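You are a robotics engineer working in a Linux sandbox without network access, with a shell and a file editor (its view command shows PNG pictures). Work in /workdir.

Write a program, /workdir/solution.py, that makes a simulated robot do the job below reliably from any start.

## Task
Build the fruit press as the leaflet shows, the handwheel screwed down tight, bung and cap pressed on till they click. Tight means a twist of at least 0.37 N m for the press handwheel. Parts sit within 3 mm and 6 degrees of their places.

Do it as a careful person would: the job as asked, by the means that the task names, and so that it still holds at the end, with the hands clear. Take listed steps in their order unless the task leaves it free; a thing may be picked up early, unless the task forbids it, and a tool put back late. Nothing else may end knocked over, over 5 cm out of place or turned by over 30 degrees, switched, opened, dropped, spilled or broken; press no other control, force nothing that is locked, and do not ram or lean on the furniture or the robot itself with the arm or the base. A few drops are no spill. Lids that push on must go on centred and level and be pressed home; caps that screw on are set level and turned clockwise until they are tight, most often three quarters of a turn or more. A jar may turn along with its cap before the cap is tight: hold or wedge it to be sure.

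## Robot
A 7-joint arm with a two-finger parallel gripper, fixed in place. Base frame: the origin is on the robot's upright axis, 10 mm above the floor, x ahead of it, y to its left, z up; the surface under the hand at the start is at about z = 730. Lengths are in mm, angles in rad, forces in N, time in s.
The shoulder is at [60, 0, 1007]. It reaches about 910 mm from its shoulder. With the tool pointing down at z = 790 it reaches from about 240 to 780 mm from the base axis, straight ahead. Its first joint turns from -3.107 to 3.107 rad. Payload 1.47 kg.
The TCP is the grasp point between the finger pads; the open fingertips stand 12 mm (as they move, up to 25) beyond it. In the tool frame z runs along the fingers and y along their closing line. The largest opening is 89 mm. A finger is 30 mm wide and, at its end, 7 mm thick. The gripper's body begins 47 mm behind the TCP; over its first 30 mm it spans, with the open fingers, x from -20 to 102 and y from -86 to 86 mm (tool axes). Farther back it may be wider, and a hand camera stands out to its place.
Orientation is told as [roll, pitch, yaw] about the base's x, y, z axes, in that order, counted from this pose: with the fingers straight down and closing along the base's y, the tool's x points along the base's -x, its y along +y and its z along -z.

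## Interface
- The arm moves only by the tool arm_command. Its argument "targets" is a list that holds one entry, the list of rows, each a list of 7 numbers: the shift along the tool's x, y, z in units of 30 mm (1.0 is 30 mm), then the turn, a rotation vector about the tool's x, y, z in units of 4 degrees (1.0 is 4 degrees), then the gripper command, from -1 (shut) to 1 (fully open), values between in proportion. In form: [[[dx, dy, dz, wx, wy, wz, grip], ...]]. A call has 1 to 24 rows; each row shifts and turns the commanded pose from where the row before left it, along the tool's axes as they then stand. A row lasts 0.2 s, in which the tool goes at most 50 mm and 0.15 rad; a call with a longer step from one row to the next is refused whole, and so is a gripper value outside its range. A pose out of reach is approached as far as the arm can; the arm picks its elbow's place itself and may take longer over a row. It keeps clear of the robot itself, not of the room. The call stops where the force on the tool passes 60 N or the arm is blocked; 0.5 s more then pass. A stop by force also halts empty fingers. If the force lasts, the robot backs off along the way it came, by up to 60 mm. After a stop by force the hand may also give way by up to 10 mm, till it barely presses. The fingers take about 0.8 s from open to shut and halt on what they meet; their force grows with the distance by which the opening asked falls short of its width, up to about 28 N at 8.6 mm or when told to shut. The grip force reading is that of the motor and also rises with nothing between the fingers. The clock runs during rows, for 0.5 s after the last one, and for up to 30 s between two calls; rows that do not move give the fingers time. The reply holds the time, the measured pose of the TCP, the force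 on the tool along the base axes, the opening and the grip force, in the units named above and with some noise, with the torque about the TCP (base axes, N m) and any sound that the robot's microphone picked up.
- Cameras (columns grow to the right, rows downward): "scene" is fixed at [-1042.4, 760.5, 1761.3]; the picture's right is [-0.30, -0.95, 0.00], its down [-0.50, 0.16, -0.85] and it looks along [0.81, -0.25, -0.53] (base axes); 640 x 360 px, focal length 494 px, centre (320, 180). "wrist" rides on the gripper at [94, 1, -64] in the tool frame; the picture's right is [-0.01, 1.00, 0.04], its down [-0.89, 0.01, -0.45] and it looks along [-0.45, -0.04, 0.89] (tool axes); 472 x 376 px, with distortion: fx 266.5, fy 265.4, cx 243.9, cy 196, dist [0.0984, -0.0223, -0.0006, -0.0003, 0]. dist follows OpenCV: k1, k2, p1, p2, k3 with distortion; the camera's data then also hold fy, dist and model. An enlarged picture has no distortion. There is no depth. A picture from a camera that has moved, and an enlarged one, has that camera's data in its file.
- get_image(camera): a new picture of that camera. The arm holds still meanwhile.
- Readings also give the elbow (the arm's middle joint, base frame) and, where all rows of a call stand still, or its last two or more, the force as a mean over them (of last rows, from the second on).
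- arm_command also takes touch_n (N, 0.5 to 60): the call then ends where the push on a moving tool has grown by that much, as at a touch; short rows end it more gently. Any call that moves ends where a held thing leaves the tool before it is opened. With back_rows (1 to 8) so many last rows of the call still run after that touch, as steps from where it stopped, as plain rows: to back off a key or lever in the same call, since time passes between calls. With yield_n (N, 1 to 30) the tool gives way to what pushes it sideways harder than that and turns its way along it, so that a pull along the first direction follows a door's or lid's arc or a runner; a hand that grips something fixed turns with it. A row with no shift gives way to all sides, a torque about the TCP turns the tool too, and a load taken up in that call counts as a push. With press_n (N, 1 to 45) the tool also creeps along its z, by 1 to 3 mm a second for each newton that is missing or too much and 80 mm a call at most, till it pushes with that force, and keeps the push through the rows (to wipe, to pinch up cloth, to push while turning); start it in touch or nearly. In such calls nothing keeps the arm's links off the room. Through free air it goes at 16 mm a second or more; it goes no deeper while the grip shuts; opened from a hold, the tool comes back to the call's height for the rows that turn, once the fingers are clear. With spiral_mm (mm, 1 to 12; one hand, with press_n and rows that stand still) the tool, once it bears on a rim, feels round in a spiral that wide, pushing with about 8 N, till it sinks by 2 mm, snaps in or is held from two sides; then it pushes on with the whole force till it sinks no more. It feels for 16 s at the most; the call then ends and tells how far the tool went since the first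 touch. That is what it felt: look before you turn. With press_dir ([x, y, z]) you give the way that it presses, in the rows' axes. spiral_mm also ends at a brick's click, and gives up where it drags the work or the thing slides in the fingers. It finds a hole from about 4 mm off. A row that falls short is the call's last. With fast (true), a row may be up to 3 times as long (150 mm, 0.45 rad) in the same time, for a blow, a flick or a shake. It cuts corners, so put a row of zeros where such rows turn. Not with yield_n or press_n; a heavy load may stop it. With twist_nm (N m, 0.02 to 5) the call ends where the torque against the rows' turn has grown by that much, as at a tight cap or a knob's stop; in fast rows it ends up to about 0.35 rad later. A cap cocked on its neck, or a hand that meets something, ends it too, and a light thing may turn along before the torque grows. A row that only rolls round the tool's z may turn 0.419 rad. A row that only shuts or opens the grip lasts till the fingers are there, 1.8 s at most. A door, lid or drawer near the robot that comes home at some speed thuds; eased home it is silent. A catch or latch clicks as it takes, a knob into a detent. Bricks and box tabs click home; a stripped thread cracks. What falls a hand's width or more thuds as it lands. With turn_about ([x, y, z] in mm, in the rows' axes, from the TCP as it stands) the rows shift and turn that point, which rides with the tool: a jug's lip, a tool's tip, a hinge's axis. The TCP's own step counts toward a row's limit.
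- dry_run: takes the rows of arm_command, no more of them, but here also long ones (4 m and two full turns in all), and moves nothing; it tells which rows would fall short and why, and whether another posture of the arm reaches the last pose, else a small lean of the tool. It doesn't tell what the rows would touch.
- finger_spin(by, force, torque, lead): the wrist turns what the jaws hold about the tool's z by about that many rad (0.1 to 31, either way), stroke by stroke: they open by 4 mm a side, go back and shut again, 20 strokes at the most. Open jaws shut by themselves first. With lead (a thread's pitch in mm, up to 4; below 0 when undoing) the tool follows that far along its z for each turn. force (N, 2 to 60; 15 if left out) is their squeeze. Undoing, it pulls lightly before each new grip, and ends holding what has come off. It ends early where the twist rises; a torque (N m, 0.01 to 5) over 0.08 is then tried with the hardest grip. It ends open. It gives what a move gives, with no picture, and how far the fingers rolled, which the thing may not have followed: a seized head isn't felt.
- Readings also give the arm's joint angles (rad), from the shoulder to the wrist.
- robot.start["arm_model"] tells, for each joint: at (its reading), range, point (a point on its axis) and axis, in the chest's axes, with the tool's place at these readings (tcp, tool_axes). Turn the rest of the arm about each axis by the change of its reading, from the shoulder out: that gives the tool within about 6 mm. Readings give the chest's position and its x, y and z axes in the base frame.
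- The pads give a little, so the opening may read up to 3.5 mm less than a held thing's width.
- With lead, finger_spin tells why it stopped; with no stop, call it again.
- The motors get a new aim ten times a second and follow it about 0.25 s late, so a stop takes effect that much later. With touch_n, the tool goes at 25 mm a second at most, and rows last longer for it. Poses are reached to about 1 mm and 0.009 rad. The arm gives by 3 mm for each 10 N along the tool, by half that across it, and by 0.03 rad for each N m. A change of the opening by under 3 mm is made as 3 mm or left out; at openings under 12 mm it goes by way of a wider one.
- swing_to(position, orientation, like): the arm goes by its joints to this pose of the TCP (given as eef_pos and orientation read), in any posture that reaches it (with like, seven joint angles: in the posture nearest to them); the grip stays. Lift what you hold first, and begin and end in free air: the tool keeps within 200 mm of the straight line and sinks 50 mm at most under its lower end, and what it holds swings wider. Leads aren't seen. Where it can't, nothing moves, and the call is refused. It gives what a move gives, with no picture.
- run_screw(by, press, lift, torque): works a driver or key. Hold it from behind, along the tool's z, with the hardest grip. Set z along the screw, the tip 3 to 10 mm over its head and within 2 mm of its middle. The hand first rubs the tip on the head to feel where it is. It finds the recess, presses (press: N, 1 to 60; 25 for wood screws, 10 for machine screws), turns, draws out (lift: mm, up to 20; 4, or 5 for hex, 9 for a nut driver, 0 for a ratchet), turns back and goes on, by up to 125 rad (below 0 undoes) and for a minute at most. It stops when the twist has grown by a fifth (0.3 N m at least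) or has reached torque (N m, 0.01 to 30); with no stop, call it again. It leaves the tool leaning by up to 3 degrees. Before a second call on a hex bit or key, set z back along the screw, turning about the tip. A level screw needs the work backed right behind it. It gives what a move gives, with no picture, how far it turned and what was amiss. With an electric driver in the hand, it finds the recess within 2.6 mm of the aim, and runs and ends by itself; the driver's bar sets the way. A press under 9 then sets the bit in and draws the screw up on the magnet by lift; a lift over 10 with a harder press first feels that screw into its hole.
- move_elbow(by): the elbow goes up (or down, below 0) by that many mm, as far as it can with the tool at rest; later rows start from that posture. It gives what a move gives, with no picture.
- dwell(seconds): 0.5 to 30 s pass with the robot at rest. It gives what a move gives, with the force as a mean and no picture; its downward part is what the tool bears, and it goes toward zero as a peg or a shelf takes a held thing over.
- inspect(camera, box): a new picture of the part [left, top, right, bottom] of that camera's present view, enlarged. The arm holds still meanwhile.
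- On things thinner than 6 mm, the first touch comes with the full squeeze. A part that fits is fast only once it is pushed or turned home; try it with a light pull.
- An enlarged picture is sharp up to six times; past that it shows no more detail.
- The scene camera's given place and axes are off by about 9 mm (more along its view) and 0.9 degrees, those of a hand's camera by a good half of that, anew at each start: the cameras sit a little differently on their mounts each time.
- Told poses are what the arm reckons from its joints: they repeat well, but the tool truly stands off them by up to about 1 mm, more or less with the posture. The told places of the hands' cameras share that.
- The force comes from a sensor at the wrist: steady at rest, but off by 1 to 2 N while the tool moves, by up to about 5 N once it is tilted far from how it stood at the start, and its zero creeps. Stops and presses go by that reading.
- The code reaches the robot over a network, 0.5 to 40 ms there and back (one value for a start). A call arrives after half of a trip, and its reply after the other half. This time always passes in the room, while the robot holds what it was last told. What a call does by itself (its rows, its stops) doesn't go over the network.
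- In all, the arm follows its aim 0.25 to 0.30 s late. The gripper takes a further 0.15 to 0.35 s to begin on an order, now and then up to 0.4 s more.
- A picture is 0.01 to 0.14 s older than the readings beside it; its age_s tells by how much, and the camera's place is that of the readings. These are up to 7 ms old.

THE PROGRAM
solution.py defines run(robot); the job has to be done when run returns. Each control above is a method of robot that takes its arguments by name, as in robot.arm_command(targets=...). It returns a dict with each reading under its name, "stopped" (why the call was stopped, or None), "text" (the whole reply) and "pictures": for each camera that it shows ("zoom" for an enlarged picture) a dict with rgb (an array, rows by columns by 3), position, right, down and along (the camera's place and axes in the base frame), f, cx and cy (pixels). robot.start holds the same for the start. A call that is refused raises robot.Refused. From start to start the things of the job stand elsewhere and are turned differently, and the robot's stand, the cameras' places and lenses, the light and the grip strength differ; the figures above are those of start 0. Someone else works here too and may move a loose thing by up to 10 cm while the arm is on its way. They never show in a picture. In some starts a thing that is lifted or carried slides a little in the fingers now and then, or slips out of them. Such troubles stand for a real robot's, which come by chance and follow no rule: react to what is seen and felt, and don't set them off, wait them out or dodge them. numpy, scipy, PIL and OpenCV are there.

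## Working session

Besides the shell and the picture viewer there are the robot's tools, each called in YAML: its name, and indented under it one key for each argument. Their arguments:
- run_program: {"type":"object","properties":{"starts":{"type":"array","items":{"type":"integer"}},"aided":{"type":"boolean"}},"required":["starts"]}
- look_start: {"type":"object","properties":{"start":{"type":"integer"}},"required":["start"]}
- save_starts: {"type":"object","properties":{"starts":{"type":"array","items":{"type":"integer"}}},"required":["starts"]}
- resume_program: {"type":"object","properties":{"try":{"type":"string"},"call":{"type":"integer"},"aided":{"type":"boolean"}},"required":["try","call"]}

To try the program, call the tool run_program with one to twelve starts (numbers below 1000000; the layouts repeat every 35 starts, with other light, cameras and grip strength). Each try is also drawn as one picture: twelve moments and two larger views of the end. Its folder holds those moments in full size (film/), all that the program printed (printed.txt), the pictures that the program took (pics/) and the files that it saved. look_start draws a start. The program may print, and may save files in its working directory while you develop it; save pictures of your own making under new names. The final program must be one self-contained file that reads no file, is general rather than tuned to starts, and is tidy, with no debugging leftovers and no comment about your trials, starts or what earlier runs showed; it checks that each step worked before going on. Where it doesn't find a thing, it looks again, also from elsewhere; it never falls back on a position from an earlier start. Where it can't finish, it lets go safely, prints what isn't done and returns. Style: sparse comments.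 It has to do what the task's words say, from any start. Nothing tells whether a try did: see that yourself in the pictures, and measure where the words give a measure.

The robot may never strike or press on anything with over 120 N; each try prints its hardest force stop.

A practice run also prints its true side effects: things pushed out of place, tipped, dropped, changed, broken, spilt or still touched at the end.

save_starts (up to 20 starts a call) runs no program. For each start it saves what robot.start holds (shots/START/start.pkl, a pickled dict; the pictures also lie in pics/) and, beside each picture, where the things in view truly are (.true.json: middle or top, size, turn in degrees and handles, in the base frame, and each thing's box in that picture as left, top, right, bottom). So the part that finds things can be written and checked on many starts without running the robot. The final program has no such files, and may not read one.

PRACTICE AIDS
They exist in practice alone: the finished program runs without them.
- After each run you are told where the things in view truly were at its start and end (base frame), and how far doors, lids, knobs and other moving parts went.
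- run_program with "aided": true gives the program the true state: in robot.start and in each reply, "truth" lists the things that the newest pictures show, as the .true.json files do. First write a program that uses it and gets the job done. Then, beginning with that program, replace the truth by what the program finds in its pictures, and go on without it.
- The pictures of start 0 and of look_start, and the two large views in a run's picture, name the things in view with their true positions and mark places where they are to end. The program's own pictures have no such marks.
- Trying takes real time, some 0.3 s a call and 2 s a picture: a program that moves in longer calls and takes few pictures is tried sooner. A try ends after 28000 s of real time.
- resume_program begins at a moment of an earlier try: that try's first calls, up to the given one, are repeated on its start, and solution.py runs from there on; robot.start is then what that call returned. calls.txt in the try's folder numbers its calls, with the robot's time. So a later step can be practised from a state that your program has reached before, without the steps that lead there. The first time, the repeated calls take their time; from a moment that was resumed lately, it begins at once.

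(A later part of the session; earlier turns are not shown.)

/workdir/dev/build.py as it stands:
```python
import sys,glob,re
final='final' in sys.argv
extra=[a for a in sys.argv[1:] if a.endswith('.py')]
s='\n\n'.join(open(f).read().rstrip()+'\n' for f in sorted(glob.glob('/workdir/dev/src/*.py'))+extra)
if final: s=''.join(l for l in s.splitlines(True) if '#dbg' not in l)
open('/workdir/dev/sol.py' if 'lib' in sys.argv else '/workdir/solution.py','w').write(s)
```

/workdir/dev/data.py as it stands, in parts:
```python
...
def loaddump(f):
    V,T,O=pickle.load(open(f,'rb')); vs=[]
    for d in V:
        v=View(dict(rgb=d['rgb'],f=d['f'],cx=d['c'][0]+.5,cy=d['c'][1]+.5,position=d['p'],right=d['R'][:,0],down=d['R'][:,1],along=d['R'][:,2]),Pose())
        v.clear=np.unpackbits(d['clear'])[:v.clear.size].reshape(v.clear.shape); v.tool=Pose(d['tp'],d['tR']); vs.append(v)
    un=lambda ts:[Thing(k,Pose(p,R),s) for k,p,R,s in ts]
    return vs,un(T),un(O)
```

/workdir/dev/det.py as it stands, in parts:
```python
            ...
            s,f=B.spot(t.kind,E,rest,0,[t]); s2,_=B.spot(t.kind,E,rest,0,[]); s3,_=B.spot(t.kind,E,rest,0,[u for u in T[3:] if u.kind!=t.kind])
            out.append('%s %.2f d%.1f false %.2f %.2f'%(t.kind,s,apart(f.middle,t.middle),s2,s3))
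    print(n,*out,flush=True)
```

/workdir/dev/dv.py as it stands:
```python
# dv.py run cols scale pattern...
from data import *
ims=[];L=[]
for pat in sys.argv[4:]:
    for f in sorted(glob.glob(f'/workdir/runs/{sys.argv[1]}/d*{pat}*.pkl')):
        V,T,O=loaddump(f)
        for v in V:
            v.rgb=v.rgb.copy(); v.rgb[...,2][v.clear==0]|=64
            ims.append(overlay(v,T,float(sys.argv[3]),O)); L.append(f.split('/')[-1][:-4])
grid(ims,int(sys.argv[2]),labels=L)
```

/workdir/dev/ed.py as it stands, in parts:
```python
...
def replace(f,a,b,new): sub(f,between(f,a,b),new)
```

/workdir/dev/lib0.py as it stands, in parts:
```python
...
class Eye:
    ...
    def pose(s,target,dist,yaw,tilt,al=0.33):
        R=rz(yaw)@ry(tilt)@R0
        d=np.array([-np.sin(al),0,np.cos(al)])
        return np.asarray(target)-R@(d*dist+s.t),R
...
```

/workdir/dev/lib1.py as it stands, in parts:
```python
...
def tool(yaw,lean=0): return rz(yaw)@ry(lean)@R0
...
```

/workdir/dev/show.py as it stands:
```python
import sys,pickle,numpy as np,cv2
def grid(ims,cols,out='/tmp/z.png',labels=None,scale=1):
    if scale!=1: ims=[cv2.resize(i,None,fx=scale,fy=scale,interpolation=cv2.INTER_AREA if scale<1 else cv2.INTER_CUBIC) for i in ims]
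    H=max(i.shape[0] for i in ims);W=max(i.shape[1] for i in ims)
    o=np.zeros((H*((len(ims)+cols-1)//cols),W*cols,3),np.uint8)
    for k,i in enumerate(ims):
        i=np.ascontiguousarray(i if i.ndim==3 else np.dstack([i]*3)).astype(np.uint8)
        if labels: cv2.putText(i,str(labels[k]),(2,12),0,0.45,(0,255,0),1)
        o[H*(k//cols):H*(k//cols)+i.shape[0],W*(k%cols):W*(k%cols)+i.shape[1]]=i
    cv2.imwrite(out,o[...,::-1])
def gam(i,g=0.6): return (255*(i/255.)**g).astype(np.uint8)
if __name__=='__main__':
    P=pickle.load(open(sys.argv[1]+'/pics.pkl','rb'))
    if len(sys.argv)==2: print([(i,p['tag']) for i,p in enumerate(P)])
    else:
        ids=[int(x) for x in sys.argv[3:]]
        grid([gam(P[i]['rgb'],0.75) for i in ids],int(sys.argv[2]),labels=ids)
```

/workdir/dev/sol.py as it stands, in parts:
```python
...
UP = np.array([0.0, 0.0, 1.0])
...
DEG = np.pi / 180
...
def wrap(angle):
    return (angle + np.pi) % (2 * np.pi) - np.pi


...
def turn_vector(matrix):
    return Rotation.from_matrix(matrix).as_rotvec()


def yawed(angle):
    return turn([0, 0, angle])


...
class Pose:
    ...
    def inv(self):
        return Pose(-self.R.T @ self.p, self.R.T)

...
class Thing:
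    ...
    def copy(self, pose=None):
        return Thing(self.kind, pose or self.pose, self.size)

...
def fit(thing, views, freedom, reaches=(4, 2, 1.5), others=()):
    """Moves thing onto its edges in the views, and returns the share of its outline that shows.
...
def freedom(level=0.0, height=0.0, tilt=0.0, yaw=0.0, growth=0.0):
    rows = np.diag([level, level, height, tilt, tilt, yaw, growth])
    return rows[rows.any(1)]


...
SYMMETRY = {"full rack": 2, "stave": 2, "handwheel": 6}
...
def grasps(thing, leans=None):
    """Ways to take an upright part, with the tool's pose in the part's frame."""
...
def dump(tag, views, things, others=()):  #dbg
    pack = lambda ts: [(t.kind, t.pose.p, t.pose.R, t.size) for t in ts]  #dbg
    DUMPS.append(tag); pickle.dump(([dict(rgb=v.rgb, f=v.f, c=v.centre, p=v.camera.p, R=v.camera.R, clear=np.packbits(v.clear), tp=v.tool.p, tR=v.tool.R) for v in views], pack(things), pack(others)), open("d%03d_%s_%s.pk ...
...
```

View /tmp/z.png

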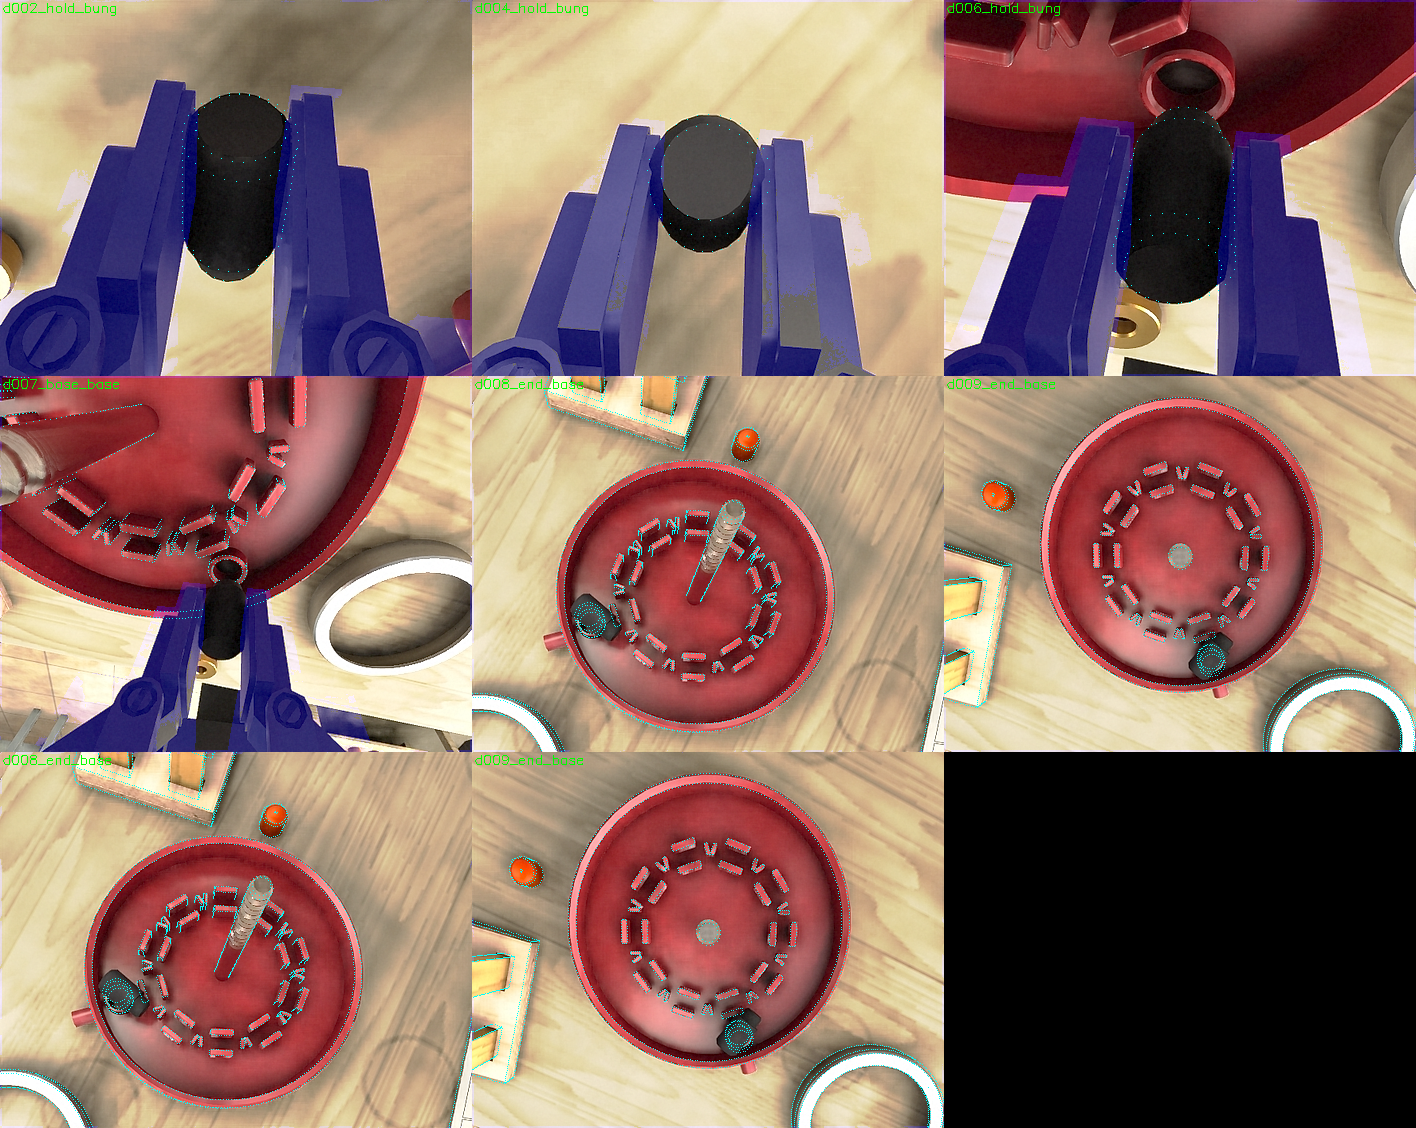

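```bash
cd /workdir/dev; ls ../runs/051_start0 | grep -v pkl; cat > h1.py <<'E'
from data import *
import collections
out=collections.defaultdict(list)
for f in sorted(glob.glob('../runs/049*/d*hold*.pkl')+glob.glob('../runs/051*/d*hold*.pkl')):
    V,T,O=loaddump(f); v=V[0]; t=T[0]; tool=v.tool
    if t.lying: continue
    # nominal hold: nearest nominal grasp
    best=None
    for g in grasps(t):
        nom=tool@g.tool.inv(); d=np.linalg.norm(nom.p-t.pose.p)+100*nom.tilt+ (50*abs(wrap(nom.yaw-t.pose.yaw)) if t.kind in SYMMETRY else 0)
        if best is None or d<best[0]: best=d,nom
    if best[1].tilt>0.02: continue
    t0=t.copy(best[1]); x,y,z=tool.R.T; lever=t0.pose.p-tool@[0,0,18]; sag=.03 if t.kind=='hoop' else .003
    def L(ax,px,pv): return np.vstack([np.array([np.r_[s+np.cross(w,lever),w,0] for s,w in ((px*np.cross(y,UP),0*x),(ax*UP,0*x),(0*x,pv*y),(.3*y,0*x),(0*x,sag*x),(0*x,.003*z))]),freedom(growth=.01)])
    a,b=t0.copy(),t0.copy()
    sa=fit(a,[v],L(5,.5,.003),(8,3,1.5),O); sb=fit(b,[v],L(5,1.5,.08),(10,5,3,1.5),O)
    Y=yawed(tool.yaw); d=lambda q:np.r_[((q.pose.p-t0.pose.p)@Y)[[0,2]],(turn_vector(q.pose.R@t0.pose.R.T)@tool.R/DEG)[1]]
    out[t.kind].append((f[8:-4].replace('_start','/').replace('hold_',''),sa,sb,d(a),d(b),d(t)))
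pickle.dump(dict(out),open('/tmp/h1.pkl','wb'))
for k,R in out.items():
    A=np.array([np.r_[r[1],r[2],r[3],r[4]] for r in R]); np.set_printoptions(precision=2)
    print(k,len(R),'med',np.median(A,0),'mad',1.5*np.median(abs(A-np.median(A,0)),0)); np.set_printoptions(precision=1)
    for r in R:
        if abs(r[3][1])>2.2 or r[2]>r[1]+.07 : print('    ',r[0],'%.2f %.2f'%r[1:3],*r[3:])
E
python3 h1.py
```

```text
calls.txt
film
film.png
pics
printed.txt
solution.py
bung 16 med [ 0.56  0.58 -0.17 -0.2  -0.02 -0.92 -0.45 -2.97] mad [0.04 0.04 0.03 0.52 0.01 0.52 0.71 2.79]
     049/0/d006_bung 0.49 0.57 [-0.2  0.2 -0. ] [-1.3  0.3 -4.6] [-0.9 -0.4 -0.3]
     049/2/d006_bung 0.48 0.58 [-0.3  0.2 -0. ] [-1.6  0.1 -4.4] [-1.6 -0.4 -1.4]
drain grid 15 med [ 0.65  0.68  0.12 -0.06 -0.    0.13  0.19 -0.77] mad [0.03 0.03 0.43 0.71 0.02 0.57 0.68 0.31]
     049/8/d007_draingrid 0.72 0.74 [-0.7  2.3 -0. ] [-1.   1.7 -0.5] [-0.9  1.4 -0.3]
stave 150 med [ 0.67  0.74 -0.99  5.46 -0.15 -2.3  -0.41  0.75] mad [0.1  0.1  1.28 7.55 0.19 2.03 1.76 0.92]
     049/0/d012_stave 0.65 0.66 [-0.6  7.8  0. ] [-1.1  5.5  0.3] [-2.6 -3.3  1.2]
     049/0/d019_stave 0.29 0.66 [  0.9 -15.7   0.1] [-2.3  7.6 -0. ] [-4.1 -2.9  1.1]
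     049/0/d022_stave 0.63 0.68 [-1.1 11.  -0.2] [-2.3  5.5  0.2] [-3.9 -3.3  1.1]
     049/0/d025_stave 0.71 0.71 [-1.  11.3 -0.2] [-1.6  8.9 -0.2] [-3.7 -3.   1.1]
     049/0/d028_stave 0.67 0.67 [-0.4 17.2  0. ] [-1.4 11.3  0.8] [-3.   1.5  2. ]
     049/0/d031_stave 0.68 0.64 [-0.3 10.5 -0. ] [-1.4  3.5  0.8] [-2.7 -4.   1.4]
     049/0/d036_stave 0.72 0.72 [-1.  11.4 -0.1] [-1.7  8.6 -0. ] [-3.6 -2.5  1.2]
     049/0/d039_stave 0.37 0.76 [  0.2 -19.5  -0. ] [-2.3  8.8 -0.2] [-4.3 -3.   1. ]
     049/0/d042_stave 0.59 0.60 [-0.6  9.2 -0.1] [-0.9  8.6 -0.3] [-2.8 -2.9  1. ]
     049/0/d045_stave 0.77 0.51 [-1.3 12.3 -0.2] [-3.8  7.2 -1.6] [-3.9 -1.  -0.1]
     049/15/d013_stave 0.30 0.47 [-1.4  8.3 -0.1] [10.4  9.7  7. ] [-5.4 -3.3  0.7]
     049/15/d015_stave 0.47 0.56 [-2.8  8.2 -0.3] [10.8  8.4  7.6] [-5.5 -2.  -0.2]
     049/15/d018_stave 0.35 0.59 [0.2 6.  0.1] [3.7 2.  4.7] [-3.6 -1.7  0.5]
     049/15/d020_stave 0.60 0.53 [-2.   6.2 -0.2] [5.4 3.6 5. ] [-3.8 -1.  -0. ]
     049/15/d023_stave 0.59 0.75 [-2.   7.9 -0.3] [-3.6 -0.2  1.2] [-4.1 -2.5  1.2]
     049/15/d025_stave 0.67 0.80 [-1.9  7.8 -0.3] [-3.7 -0.1  1.2] [-4.4 -3.   1.3]
     049/15/d030_stave 0.64 0.79 [-1.9  7.4 -0.3] [-3.5 -0.3  1.1] [-4.  -2.4  1.1]
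     049/15/d033_stave 0.63 0.79 [-1.9  6.1 -0.4] [-3.4 -1.   0.8] [-3.9 -2.8  0.8]
     049/15/d036_stave 0.67 0.72 [-2.2  7.7 -0.4] [-3.9  0.3  0.7] [-4.4 -1.6  0.7]
     049/15/d039_stave 0.67 0.51 [-2.2  7.1 -0.3] [-4.6  1.4 -0.9] [-4.2 -2.1  0.5]
     049/15/d042_stave 0.61 0.81 [-1.8  6.7 -0.3] [-3.2 -0.6  1.1] [-3.7 -2.6  1.1]
     049/15/d045_stave 0.61 0.80 [-2.2  7.3 -0.4] [-3.8 -0.7  1. ] [-4.4 -3.2  1. ]
     049/15/d048_stave 0.65 0.79 [-1.9  7.  -0.3] [-3.5 -0.9  1.2] [-4.  -3.3  1.2]
     049/2/d012_stave 0.65 0.86 [-2.5  6.5 -0.4] [-3.6  5.  -2.4] [-4.9 -2.5  0.6]
     049/2/d015_stave 0.62 0.75 [-2.4  6.1 -0.4] [-4.1 -0.7  0.8] [-4.7 -2.9  0.9]
     049/2/d018_stave 0.59 0.81 [-2.7  5.8 -0.4] [-4.5  0.4 -0.6] [-5.  -1.4 -0.5]
     049/2/d021_stave 0.45 0.76 [-1.7  5.8 -0.2] [-4.5 -0.9  0.5] [-5.1 -3.1  0.5]
     049/2/d024_stave 0.69 0.71 [-1.9  4.6 -0.3] [-3.2 -0.9  0.7] [-3.7 -2.6  0.7]
     049/2/d027_stave 0.65 0.86 [-2.3  5.4 -0.4] [-3.3  3.6 -1.9] [-4.5 -3.2  0.8]
     049/2/d030_stave 0.67 0.69 [-2.2  5.7 -0.3] [-3.7 -0.7  0.9] [-4.2 -2.6  0.9]
     049/2/d033_stave 0.62 0.73 [-2.2  5.5 -0.4] [-3.8 -0.4  0.5] [-4.3 -2.2  0.5]
     049/2/d036_stave 0.50 0.50 [-2.2  6.7 -0.3] [6.7 5.7 5.5] [-4.6 -1.8  0.8]
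     049/2/d039_stave 0.60 0.70 [-2.2  6.1 -0.3] [-3.7  0.   0.7] [-4.3 -2.1  0.8]
     049/27/d012_stave 0.39 0.54 [ 0.2 10.2  0.1] [3.4 7.4 4. ] [-6.6  0.7 -0.7]
     049/27/d015_stave 0.73 0.80 [-1.2  4.2 -0.2] [-2.1 -1.1  1. ] [-2.4 -2.3  1. ]
     049/27/d020_stave 0.73 0.83 [-1.9  6.5 -0.3] [-3.2 -0.9  1.2] [-3.6 -2.6  1.2]
     049/27/d023_stave 0.80 0.82 [-1.9  5.9 -0.2] [-3.2 -1.   1. ] [-3.6 -2.9  1. ]
     049/27/d026_stave 0.65 0.84 [-1.8  5.2 -0.4] [-3.  -0.9  0.8] [-3.3 -2.3  0.8]
     049/27/d029_stave 0.61 0.78 [-1.9  6.6 -0.3] [-3.2 -1.1  1.4] [-3.6 -2.9  1.4]
     049/27/d032_stave 0.72 0.83 [-1.8  6.5 -0.3] [-3.1 -0.8  1.3] [-3.5 -2.6  1.3]
     049/27/d035_stave 0.68 0.84 [-1.8  5.7 -0.3] [-3.1 -0.7  0.8] [-3.4 -2.3  0.8]
     049/27/d038_stave 0.70 0.60 [-1.7  6.8 -0.2] [7.4 3.4 7.3] [-3.4 -2.1  1.2]
     049/27/d041_stave 0.62 0.77 [-2.1  6.3 -0.3] [-3.5 -0.6  0.8] [-3.9 -2.5  0.8]
     049/29/d010_stave 0.75 0.76 [-0.8 11.2 -0.1] [-2.6 -1.2  0.9] [-2.9 -2.4  0.9]
     049/29/d015_stave 0.69 0.70 [-0.3 14.3  0. ] [-2.1  1.5  0.3] [-2.6 -2.5  1.5]
     049/29/d026_stave 0.74 0.80 [-1.5  5.  -0.2] [-2.6 -1.2  1.1] [-2.9 -2.4  1. ]
     049/29/d031_stave 0.67 0.68 [-0.8 11.4 -0.1] [-2.6 -0.9  1. ] [-3.  -2.6  1. ]
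     049/29/d034_stave 0.74 0.75 [-0.5 14.3 -0.1] [-2.7 -1.2  1.1] [-3.  -2.4  1.1]
     049/29/d037_stave 0.70 0.73 [-1.1 11.7 -0.2] [-3.  -0.6  0.8] [-3.4 -2.3  0.8]
     049/29/d043_stave 0.70 0.73 [-0.6 11.9 -0.1] [-2.5 -1.4  1.1] [-2.8 -3.1  1.1]
     049/29/d046_stave 0.69 0.71 [-0.6 12.7 -0. ] [-2.5 -1.3  1.3] [-2.9 -3.   1.4]
     049/29/d049_stave 0.71 0.78 [-1.5  5.5 -0.2] [-2.7 -1.4  1.4] [-3.  -3.2  1.4]
     049/3/d012_stave 0.73 0.83 [-1.6 -0.1 -0.2] [-2.8 -4.4 -0.1] [-3.1 -5.3 -0.2]
     049/3/d014_stave 0.58 0.70 [-1.5 -0.9 -0.2] [-2.7 -5.1 -0. ] [-3.  -6.2 -0.2]
     049/3/d016_stave 0.78 0.66 [-1.7  5.4 -0.3] [-2.8  2.2 -0.6] [-3.6 -2.2  0.8]
     049/3/d019_stave 0.56 0.72 [-1.8  5.2 -0.3] [-3.1 -0.3  0.7] [-3.8 -2.9  0.9]
     049/3/d025_stave 0.64 0.66 [-1.8  5.2 -0.3] [-3.   1.8 -0.7] [-3.7 -1.7  0.4]
     049/3/d028_stave 0.58 0.69 [-1.   9.7 -0.1] [-2.7  1.6 -0.7] [-3.4 -1.7  0.3]
     049/3/d031_stave 0.63 0.71 [-2.3  6.3 -0.4] [-3.8  1.4 -0.5] [-4.2 -0.2 -0.5]
     049/3/d034_stave 0.66 0.66 [-1.6  5.  -0.3] [-2.9 -0.3  0.8] [-3.4 -2.5  1. ]
     049/3/d037_stave 0.63 0.60 [-1.8  5.8 -0.3] [-3.1  0.3  0.6] [-3.8 -2.5  1. ]
     049/3/d040_stave 0.68 0.75 [-2.1  6.  -0.3] [-3.5  1.7 -0.6] [-4.  -0.4 -0.3]
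     049/3/d043_stave 0.73 0.79 [-2.   5.5 -0.3] [-3.3  1.  -0.3] [-3.7 -0.5 -0.2]
     049/3/d045_stave 0.73 0.80 [-2.1  5.5 -0.3] [-3.5  0.8 -0.3] [-3.9 -0.8 -0.2]
     049/33/d011_stave 0.52 0.76 [-2.2  6.1 -0.3] [-3.7 -1.3  0.9] [-4.1 -3.2  0.9]
     049/33/d016_stave 0.56 0.55 [-1.6  3.8 -0.2] [6.8 3.  5.6] [-2.8 -1.7  0.2]
     049/33/d019_stave 0.72 0.78 [-1.9  5.3 -0.3] [-3.2 -1.6  1. ] [-3.6 -3.2  0.9]
     049/33/d022_stave 0.69 0.77 [-2.2  5.6 -0.3] [-3.4 -0.4  0.4] [-3.8 -2.   0.4]
     049/33/d025_stave 0.76 0.84 [-1.2  4.1 -0.2] [-2.2 -2.2  1.4] [-2.6 -3.7  1.3]
     049/34/d012_stave 0.52 0.68 [-1.8  5.6 -0.2] [-3.4  1.1 -0.4] [-4.1 -2.4  0.5]
     049/34/d015_stave 0.56 0.42 [-1.9  6.3 -0.3] [15.7  6.6 10.9] [-4.2 -0.3 -0.4]
     049/34/d018_stave 0.69 0.79 [-1.8  6.3 -0.3] [-3.2  2.8 -1.1] [-3.9 -0.6 -0. ]
     049/34/d021_stave 0.43 0.70 [-1.2  5.4 -0.2] [-2.6  6.6 -3.2] [-4.2 -1.5  0.1]
     049/34/d023_stave 0.57 0.60 [-1.1 10.4 -0.2] [-3.2  2.3 -0.9] [-4.2 -2.2  0.6]
     049/34/d026_stave 0.53 0.70 [-1.4  4.7 -0.2] [-3.4  0.6 -0.6] [-4.  -1.3 -0.5]
     049/34/d029_stave 0.47 0.80 [-1.4  9.7 -0.3] [-3.7  2.2 -1.4] [-4.4 -1.1 -0.5]
     049/34/d032_stave 0.50 0.73 [-2.   6.3 -0.3] [-3.7  1.1 -0.2] [-4.4 -1.4  0.1]
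     049/34/d035_stave 0.55 0.79 [-1.7  5.4 -0.3] [-3.1  1.3 -0.4] [-3.9 -2.2  0.5]
     049/34/d038_stave 0.61 0.75 [-0.6 11.6 -0.1] [-2.3  5.8 -3.1] [-3.7 -1.6 -0.2]
     049/34/d041_stave 0.63 0.44 [0.2 4.5 0. ] [-10.6   3.6  -7. ] [-4.4 -2.5  0.6]
     049/7/d014_stave 0.45 0.59 [0.3 5.  0.1] [9.1 3.9 7.5] [-4.4 -2.2 -0.2]
     049/7/d017_stave 0.42 0.70 [ 0.9 -8.4  0.1] [8.1 4.8 6.7] [-4.5 -1.4 -0.2]
     049/7/d020_stave 0.54 0.50 [-1.  13.4 -0.1] [-3.1  0.   0.6] [-3.7 -3.1  1.2]
     049/7/d023_stave 0.61 0.54 [-0.9 11.8 -0.1] [-2.6  2.  -0.4] [-3.3 -2.6  1. ]
     049/7/d026_stave 0.61 0.55 [ 0.2 -3.9 -0. ] [ 0.1 -5.5  0.8] [ 0.6 -1.9  2.3]
     049/7/d029_stave 0.56 0.41 [-1.4 11.5 -0.2] [2.9 1.  4.6] [-4.  -3.1  0.9]
     049/7/d032_stave 0.55 0.63 [-1.2 11.3 -0.2] [-3.2 -0.3 -0.1] [-3.5 -1.9  0. ]
     049/7/d035_stave 0.63 0.62 [-0.8 11.8 -0.1] [-2.8 -1.4  1.1] [-3.1 -2.9  1.1]
     049/7/d038_stave 0.65 0.62 [-0.9 11.3 -0.1] [-2.9 -1.2  1. ] [-3.2 -2.6  1. ]
     049/7/d041_stave 0.55 0.59 [-1.6  5.3 -0.2] [7.4 2.1 7.1] [-3.2 -2.7  1.1]
     049/8/d010_stave 0.72 0.76 [-1.1 12.1 -0.2] [-3.4 -1.5  1. ] [-3.7 -3.   0.9]
     049/8/d012_stave 0.61 0.66 [-1.  11.9 -0.2] [-3.4 -1.3  1.1] [-3.9 -3.6  1.2]
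     049/8/d015_stave 0.56 0.59 [-0.3 11.8 -0. ] [-2.3 -1.7  1.5] [-2.7 -3.2  1.5]
     049/8/d018_stave 0.68 0.74 [-1.1  5.8 -0.1] [-2.2 -0.7  1.6] [-2.6 -2.3  1.6]
     049/8/d021_stave 0.60 0.67 [-1.6  3.1 -0.2] [-2.6 -0.4 -0.3] [-3.  -2.4  0. ]
     049/8/d024_stave 0.67 0.64 [-0.4 13.9 -0. ] [-2.8 -1.9  0.6] [-2.4  0.5  1.5]
     049/8/d027_stave 0.72 0.69 [-0.5 11.7 -0.1] [-2.5 -1.3  1.3] [-2.9 -2.8  1.3]
     049/8/d035_stave 0.57 0.66 [-1.4 11.7 -0.3] [-3.7 -1.1  0.7] [-4.  -2.6  0.7]
     049/8/d038_stave 0.64 0.65 [-0.7 11.8 -0.1] [-2.8 -1.3  1.2] [-3.1 -2.6  1.2]
     049/8/d045_stave 0.58 0.63 [-0.6 14.  -0.2] [-3.1 -1.2  1.1] [-3.6 -3.3  1.2]
     049/8/d048_stave 0.53 0.60 [-1.6  5.4 -0.3] [-3.6  0.3 -0.7] [-3.2 -2.5  1.1]
     049/8/d051_stave 0.52 0.65 [-2.   5.  -0.2] [-3.1  0.4 -0.1] [-3.4 -0.9 -0. ]
     051/0/d014_stave 0.60 0.78 [-0.1  4.2  0.1] [-0.9 -0.3 -0.3] [-0.9 -0.5 -0.3]
     051/11/d033_stave 0.61 0.76 [ 1.7 -5.9  0.3] [ 2.4 -4.1  1. ] [3.4 1.3 3.3]
     051/11/d037_stave 0.57 0.79 [ 1.3 -0.4  0.3] [1.7 0.4 0.9] [1.8 0.7 0.9]
     051/12/d019_stave 0.67 0.76 [ 0.3 -0.2  0. ] [ 0.2 -2.1  1.1] [ 0.3 -0.9  0.7]
     051/12/d028_stave 0.73 0.81 [-0.3  2.8 -0. ] [-1.  -1.9  0.4] [-0.9 -0.8  0.1]
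     051/12/d033_stave 0.77 0.84 [-0.6 -0.4 -0.2] [-0.8 -0.6 -0.5] [-0.7 -0.  -0.5]
     051/12/d038_stave 0.66 0.77 [-1.1  0.5 -0.2] [-2.  -4.   0.7] [-1.6 -0.3 -0.7]
     051/12/d041_stave 0.79 0.86 [-0.5 -0.7 -0.2] [-0.6 -0.5 -0.5] [-0.6 -0.4 -0.5]
     051/14/d012_stave 0.70 0.89 [ 1.2 -9.1  0.1] [ 3.  -5.5  0.6] [4.  0.8 2.8]
     051/14/d015_stave 0.83 0.83 [ 0.6 -3.1  0. ] [ 0.7 -4.3  1.3] [ 1.1 -1.2 -0.1]
     051/14/d018_stave 0.84 0.58 [ 0.9 -3.3  0.1] [13.7  1.5  8.3] [ 1.6 -0.6  0.1]
     051/14/d021_stave 0.73 0.83 [ 0.6 -1.5  0.1] [ 0.7 -2.4  1.1] [ 0.8 -1.7  0.9]
     051/14/d024_stave 0.56 0.42 [  0.3 -11.2   0. ] [6.  7.5 4.6] [8.1 0.9 4. ]
     051/14/d029_stave 0.78 0.86 [ 0.5 -1.3  0. ] [ 0.5 -2.8  1.3] [ 0.7 -1.1  1. ]
     051/14/d032_stave 0.64 0.73 [ 0.5 -3.6  0. ] [ 1.  -1.  -0.4] [ 1.1 -0.8 -0.4]
     051/3/d012_stave 0.67 0.82 [ 0.9 -3.8  0. ] [ 1.6 -0.6 -0.3] [ 1.8  0.1 -0.3]
     051/3/d024_stave 0.77 0.79 [ 1.1 -3.7  0.2] [ 1.7 -1.6  0.3] [ 1.9 -1.   0.2]
     051/3/d030_stave 0.77 0.82 [ 1.2 -3.2  0.1] [ 1.9 -0.2  0. ] [ 1.7 -2.3  1.1]
     051/3/d036_stave 0.63 0.82 [ 0.5 -4.4  0. ] [ 1.  -1.6 -0.6] [ 1.2 -1.1 -0.6]
     051/3/d039_stave 0.70 0.79 [ 0.7 -1.2  0.3] [ 1.  -0.8  0.6] [ 1.  -0.8  0.6]
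     051/3/d041_stave 0.68 0.77 [ 0.7 -1.2  0.3] [ 1.  -0.9  0.6] [ 1.  -0.9  0.6]
hoop 12 med [ 0.43  0.51 -0.31 -0.96 -0.03 -0.93 -1.45 -0.61] mad [0.08 0.04 0.13 0.44 0.03 0.52 0.64 0.29]
     049/0/d050_hoop 0.47 0.59 [-0.3 -1.3 -0.1] [-1.  -1.9 -0.8] [-0.3 -1.  -0.8]
     049/2/d042_hoop 0.32 0.49 [-0.6 -0.7 -0. ] [-2.1  0.8 -1.3] [-1.5  1.4 -2.4]
     049/27/d044_hoop 0.35 0.51 [-0.5 -1.2 -0. ] [-2.1 -2.6 -0.6] [-1.5 -1.8 -0.7]
     049/29/d052_hoop 0.42 0.53 [-0.6 -1.  -0. ] [-1.8 -2.  -0.6] [-1.1 -0.8 -0.9]
     051/12/d047_hoop 0.44 0.51 [-0.5 -1.  -0.1] [-1.2 -1.3 -0.8] [-1.1 -0.5 -0.8]
     051/14/d044_hoop 0.43 0.51 [-0.3 -4.  -0. ] [-1.2 -4.8 -0.9] [-0.4 -3.7 -1. ]
     051/3/d046_hoop 0.32 0.33 [-0.1  5.2 -0.1] [ 0.7 -1.1  4.1] [0.1 0.9 2.7]
pressing plate 12 med [ 0.61  0.39  0.18 -0.5   0.01  8.7  -6.01  8.74] mad [0.04 0.1  0.32 0.73 0.04 3.45 9.45 3.09]
     049/29/d059_pressingplate 0.61 0.43 [ 0.2 -3.1  0.1] [  8.5 -11.4   8.8] [5.1 0.7 3.9]
     051/14/d074_pressingplate 0.53 0.63 [ 0.6 -1.1 -0. ] [ 0.7 -0.5 -0.8] [ 0.7 -0.4 -0.6]
block 22 med [ 0.57  0.62  0.28 -0.35 -0.01 -0.01 -0.45 -1.84] mad [0.04 0.06 0.25 1.31 0.01 0.79 0.71 1.43]
     049/15/d065_block 0.54 0.69 [-0.3  1.1 -0. ] [-1.7 -0.7 -3.6] [-1.4 -0.4 -2.5]
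     049/15/d068_block 0.54 0.63 [ 0.4  0.3 -0. ] [-0.5  0.1 -3.5] [-0.3  0.6 -2. ]
     049/27/d058_block 0.62 0.77 [ 0.4  0.4 -0. ] [-0.6  0.3 -3.8] [-0.3  0.6 -2.9]
     049/27/d061_block 0.58 0.74 [ 0.4  0.8 -0. ] [-0.7  0.4 -4. ] [-0.5  0.7 -2.7]
     049/34/d061_block 0.59 0.58 [ 0.5 -2.2 -0. ] [ 0.6 -1.2 -1.8] [ 0.9 -0.8 -0.7]
     049/7/d061_block 0.44 0.58 [ 0.5 -1.7 -0. ] [-0.2 -1.5 -3.5] [ 0.3 -0.5 -1.9]
     049/8/d071_block 0.46 0.41 [-0.3  3.   0. ] [2.3 7.  2.4] [-1.7  0.3 -0.8]
thrust ring 12 med [ 0.55  0.57 -0.13  0.34  0.01 -0.74 -0.9   0.13] mad [0.04 0.06 0.14 1.41 0.02 0.71 1.01 2.39]
     049/0/d082_thrustring 0.63 0.69 [ 0.3 -3.6 -0. ] [ 0.3 -2.  -2.6] [ 0.8 -0.9 -0.4]
     051/14/d087_thrustring 0.52 0.62 [-0.3 -0.4  0. ] [-0.9 -1.2  1.6] [-0.3 -0.7  1.9]
     051/3/d068_thrustring 0.53 0.64 [-0.3  2.   0. ] [-1.6  0.1  2. ] [-3.2 -1.2  1.3]
handwheel 23 med [ 0.52  0.52 -0.06  0.22  0.01 -0.2  -0.1   0.21] mad [0.01 0.01 0.06 0.32 0.01 0.34 0.32 0.34]
cap 11 med [ 0.5   0.57 -0.18 -1.13  0.    0.96 -1.13  7.54] mad [0.05 0.07 0.12 0.65 0.02 0.87 1.15 3.29]
     049/34/d075_cap 0.46 0.63 [-0.3 -1.7  0. ] [ 0.5 -1.7  8.4] [ 0.4 -1.1  4.7]
     051/12/d076_cap 0.50 0.63 [-0.3 -1.1  0. ] [-1.5 -2.6  1.2] [-2.5 -3.6  1.3]
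     051/14/d094_cap 0.60 0.60 [-0.  -2.7 -0. ] [ 1.6 -1.9  7.5] [ 0.5 -2.1 -0.5]
     051/3/d079_cap 0.49 0.61 [-0.4 -1.6  0. ] [ 1.3 -1.3 10.9] [ 0.6 -1.9  7. ]
```

```bash
cd /workdir/dev; cat > h1.py <<'E'
from data import *
import collections
out=collections.defaultdict(list)
for f in sorted(glob.glob('../runs/049*/d*hold*.pkl')+glob.glob('../runs/051*/d*hold*.pkl')):
    if '049_' in f and 'stave' in f: continue
    V,T,O=loaddump(f); v=V[0]; t=T[0]; tool=v.tool
    if t.lying: continue
    best=None
    for g in grasps(t):
        nom=tool@g.tool.inv(); d=np.linalg.norm(nom.p-t.pose.p)+100*nom.tilt+ (50*abs(wrap(nom.yaw-t.pose.yaw)) if t.kind in SYMMETRY else 0)
        if best is None or d<best[0]: best=d,nom
    if best[1].tilt>0.02: continue
    t0=t.copy(best[1]); x,y,z=tool.R.T; lever=t0.pose.p-tool@[0,0,18]; sag=.03 if t.kind=='hoop' else .003
    def L(ax,px,pv): return np.vstack([np.array([np.r_[s+np.cross(w,lever),w,0] for s,w in ((px*np.cross(y,UP),0*x),(ax*UP,0*x),(0*x,pv*y),(.3*y,0*x),(0*x,sag*x),(0*x,.003*z))]),freedom(growth=.01)])
    C=[t0.copy(t0.pose+-s*UP) for s in (0,4,8,12)]
    S=[fit(c,[v],L(1.5,1,.012 if t.kind=='stave' else .004),(4,2,1.5),O) for c in C]
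    k=np.argmax(np.array(S)-[0,.04,.04,.04]); a=C[k]
    Y=yawed(tool.yaw); d=lambda q:np.r_[((q.pose.p-t0.pose.p)@Y)[[0,2]],(turn_vector(q.pose.R@t0.pose.R.T)@tool.R/DEG)[1]]
    out[t.kind].append((f[8:-4].replace('_start','/').replace('hold_',''),S[0],S[k],d(a),d(t)))
for k,R in out.items():
    A=np.array([np.r_[r[1],r[2],r[3],r[4]] for r in R]); np.set_printoptions(precision=2)
    print(k,len(R),'med',np.median(A,0),'mad',1.5*np.median(abs(A-np.median(A,0)),0)); np.set_printoptions(precision=1)
    for r in R:
        if abs(r[3][1])>2.5 or abs(r[3][0]-r[4][0])>1.3 : print('    ',r[0],'%.2f %.2f'%r[1:3],*r[3:])
E
python3 h1.py | head -50
```

```text
bung 16 med [ 0.56  0.56 -0.38 -0.37 -0.03 -0.71 -0.45 -0.58] mad [0.04 0.04 0.16 0.3  0.01 0.34 0.37 0.77]
drain grid 15 med [ 0.68  0.68  0.16  0.05 -0.01  0.18  0.27 -0.28] mad [0.03 0.03 0.47 0.37 0.02 0.52 0.45 0.24]
hoop 12 med [ 0.41  0.47 -0.64 -1.05 -0.06 -0.36 -0.59 -0.73] mad [0.1  0.04 0.44 0.6  0.07 0.39 0.57 0.25]
     051/14/d044_hoop 0.30 0.47 [-1.3 -6.  -0. ] [-0.4 -3.7 -1. ]
pressing plate 12 med [ 0.61  0.61  0.35 -0.2   0.01  0.37  0.01 -0.06] mad [0.04 0.04 0.52 0.2  0.11 0.52 0.45 0.33]
     049/29/d059_pressingplate 0.61 0.61 [ 0.5 -1.4  0.1] [5.1 0.7 3.9]
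block 22 med [ 0.57  0.57  0.42 -0.21 -0.03  0.27 -0.13 -1.04] mad [0.03 0.03 0.4  0.47 0.01 0.75 0.62 0.74]
thrust ring 12 med [ 0.55  0.55 -0.49 -0.4   0.02 -0.34 -0.62  0.68] mad [0.05 0.06 0.78 1.02 0.04 0.58 1.1  1.36]
     049/2/d078_thrustring 0.47 0.47 [-1.   0.2  0. ] [-5.2 -4.4 -2.6]
     051/14/d087_thrustring 0.56 0.61 [-1.7 -2.   0. ] [-0.3 -0.7  1.9]
     051/3/d068_thrustring 0.53 0.53 [-1.7  0.4  0.1] [-3.2 -1.2  1.3]
handwheel 23 med [ 0.52  0.52 -0.23 -0.02  0.01 -0.23 -0.12  0.24] mad [0.01 0.01 0.2  0.21 0.01 0.51 0.57 0.23]
cap 11 med [ 0.51  0.54 -0.42 -1.26 -0.01  0.18 -1.11  0.6 ] mad [0.04 0.04 0.72 1.   0.01 0.53 0.34 1.39]
     049/27/d073_cap 0.40 0.49 [-1.9 -2.8 -0. ] [0.2 0.3 1.3]
     049/34/d075_cap 0.48 0.53 [-1.5 -2.7  0. ] [ 0.4 -1.1  4.7]
     051/12/d076_cap 0.52 0.58 [-1.6 -2.5  0. ] [-2.5 -3.6  1.3]
     051/3/d079_cap 0.51 0.56 [-1.5 -2.7  0. ] [ 0.6 -1.9  7. ]
stave 46 med [ 0.79  0.8   0.14 -0.37 -0.    0.35 -0.57  0.12] mad [0.07 0.05 1.17 0.42 0.53 1.15 0.75 0.64]
     051/12/d013_stave 0.79 0.83 [-1.8 -5.3  0.7] [-0.9 -1.   0.4]
     051/12/d019_stave 0.67 0.73 [-0.6 -5.5  1.1] [ 0.3 -0.9  0.7]
     051/12/d025_stave 0.62 0.70 [-1.6 -5.8  0.6] [-0.8 -1.6  0.1]
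     051/14/d012_stave 0.87 0.87 [ 3.5 -2.6  0.5] [4.  0.8 2.8]
     051/14/d021_stave 0.77 0.82 [-0.1 -5.7  1.1] [ 0.8 -1.7  0.9]
     051/14/d024_stave 0.52 0.58 [ 3.5 -8.4  0.8] [8.1 0.9 4. ]
     051/14/d029_stave 0.76 0.83 [-0.2 -5.7  1.2] [ 0.7 -1.1  1. ]
     051/14/d038_stave 0.68 0.73 [-0.4 -5.8  1.2] [ 0.6 -0.9  0.4]
```

```bash
cd /workdir/dev; python3 dv.py 051_start14 4 1 012_hold 021_hold 024_hold 026_hold; grep -n "hold\|probe\|lower" ../runs/051_start14/printed.txt | sed -n 7,26p | cut -c1-110
```

```text
47:   hold 0.59 foot [ 3.7 -0.1  0.4] turn [0.  2.9 0. ] s 1.004
49:   probe [0. 0. 0.] False [ 0.1  0.1 -7.5] [ 0.5 -0.3  0.9]
50:   lower 2.2 [ 0.6 -0.6  1.8]
56:   hold 0.86 foot [ 1.5 -0.2 -0.4] turn [-0.1  0.1 -0. ] s 0.999
58:   probe [0. 0. 0.] False [ 0.3 -0.1 -6.4] [0.8 0.  0.9]
59:   lower 0.9 [ 0.8 -0.2  1.4]
64:   hold 0.66 foot [ 1.3  0.3 -0.2] turn [0.1 0.2 0. ] s 0.998
66:   probe [0. 0. 0.] False [ 0.7 -0.3 -6.3] [1.  0.7 0.8]
67:   lower 0.6 [1.1 0.  1.3]
72:   hold 0.76 foot [ 1.   0.1 -0.5] turn [ 0.  1. -0.] s 0.987
74:   probe [0. 0. 0.] False [ 0.5  0.1 -6.5] [1.8 2.1 0.5]
75:   lower 0.9 [1.7 1.7 0.7]
80:   hold 0.42 foot [7.  0.3 0.3] turn [ 0.   3.9 -0. ] s 1.005
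82:   probe [0. 0. 0.] True [ 0.2 -0.7  0.6] [0.2 0.  0. ]
83:   hold 0.54 foot [-3.8  0.4 -1.5] turn [ 0.1 -4.5  0. ] s 0.992
85:   probe [0. 0. 0.] False [ 0.2 -1.  -6.1] [ 1.   0.6 -0.6]
86:   lower 0.2 [0.8 0.5 0. ]
91:   hold 0.75 foot [ 1.1 -0.8 -0.5] turn [-0.2  1.  -0.1] s 0.991
93:   probe [0. 0. 0.] False [ 0.6 -0.2 -6.2] [ 0.5 -0.4  0.8]
94:   lower 1.1 [ 0.3 -0.7  1.6]
```

View /tmp/z.png

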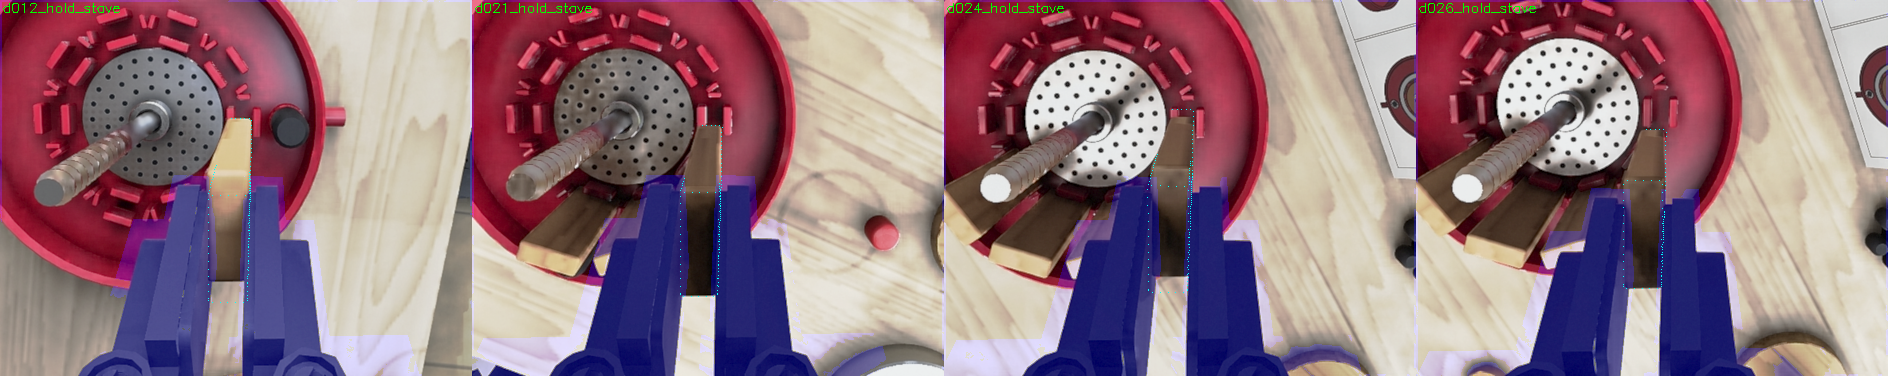

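```bash
cd /workdir/dev; grep -h "check stave\|grip w 9\|grip w 10" ../runs/051_start14/printed.txt | head -12 | cut -c1-90; grep -A12 "^stave 42[01]\|^stave 31[12]" ../runs/051_start11/printed.txt | cut -c1-100 | grep -v "plan\|base"
```

```text
   check stave 0.51 [-1.  -1.5  0.4] yaw 0.6 tilt 0.4 s 1.007 
   grip w 9.6 of 9.6 [-0.2  0.1  0.1] [1.2 0.3 0.4]
   check stave 0.62 [ 1.4  0.5 -0.2] yaw 1.6 tilt 0.3 s 0.998 
   grip w 9.6 of 9.6 [ 0.6  0.4 -0.5] [1.  0.1 0.2]
   check stave 0.56 [ 0.6  1.3 -0.4] yaw 3.4 tilt 0.3 s 0.994 
   grip w 9.6 of 9.6 [ 0.  -0.3  0. ] [1.  0.4 0.4]
   check stave 0.67 [ 1.3  1.  -0.1] yaw 1.1 tilt 0.2 s 0.998 
   grip w 9.6 of 9.6 [0.2 0.1 0. ] [0.9 0.1 0.6]
   check stave 0.55 [-1.9 -2.   0.2] yaw 0.9 tilt 0.7 s 1.002 
   grip w 9.6 of 9.6 [-0.6  0.4  0.1] [1.1 0.1 0.5]
   check stave 0.60 [0.9 0.8 0.1] yaw 0.6 tilt 0.3 s 1.002 
   grip w 9.6 of 9.6 [ 0.3 -0.2  0.2] [0.9 0.  0.3]
stave 311.9
   check stave 0.65 [-0.8 -0.4  0.4] yaw 0.2 tilt 0.2 s 1.007 
   grip w 9.1 of 9.4 [ 0.8  0.1 -0.5] [-0.5  0.1 -0.3]
   hold 0.67 foot [-0.4  0.  -0.3] turn [ 0.   0.9 -0. ] s 0.985
   probe [0. 0. 0.] True [ 0.1  0.8 -1.6] [-0.8 -0.4  0.5]
   hold 0.76 foot [-0.2  0.1 -0.6] turn [0.  0.2 0. ] s 0.985
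   probe [0. 0. 0.] True [-0.4  0.7 -2.7] [-0.6 -0.2  0. ]
   hold 0.77 foot [-0.4  0.  -0.6] turn [ 0. -0.  0.] s 0.988
   probe [1.4 0.  0. ] True [-0.4  1.2 -2.7] [-0.8  0.   0.2]
--
stave 420.8
   check stave 0.62 [-0.7 -0.1 -0.3] yaw 0.2 tilt 0.2 s 0.995 
   grip w 9.6 of 9.4 [ 0.2  0.  -0.5] [-0.4 -0.2  0.4]
   hold 0.49 foot [3.5 0.5 1. ] turn [0.1 3.4 0. ] s 1.010
   probe [0. 0. 0.] False [ 0.8 -0.5 -7.4] [-0.7  0.2 -0.1]
   lower 5.4 [-0.4  0.1  0.7]
   lower 5.4 [-0.6  0.3  1. ]
   lower 5.4 [-0.5  0.2  0.5]
stave: the stave does not go down
   hold 0.63 foot [-0.4  0.7  0.2] turn [ 0.1  0.2 -0. ] s 1.001
   down [ 0.  -0.9  7.2]
```

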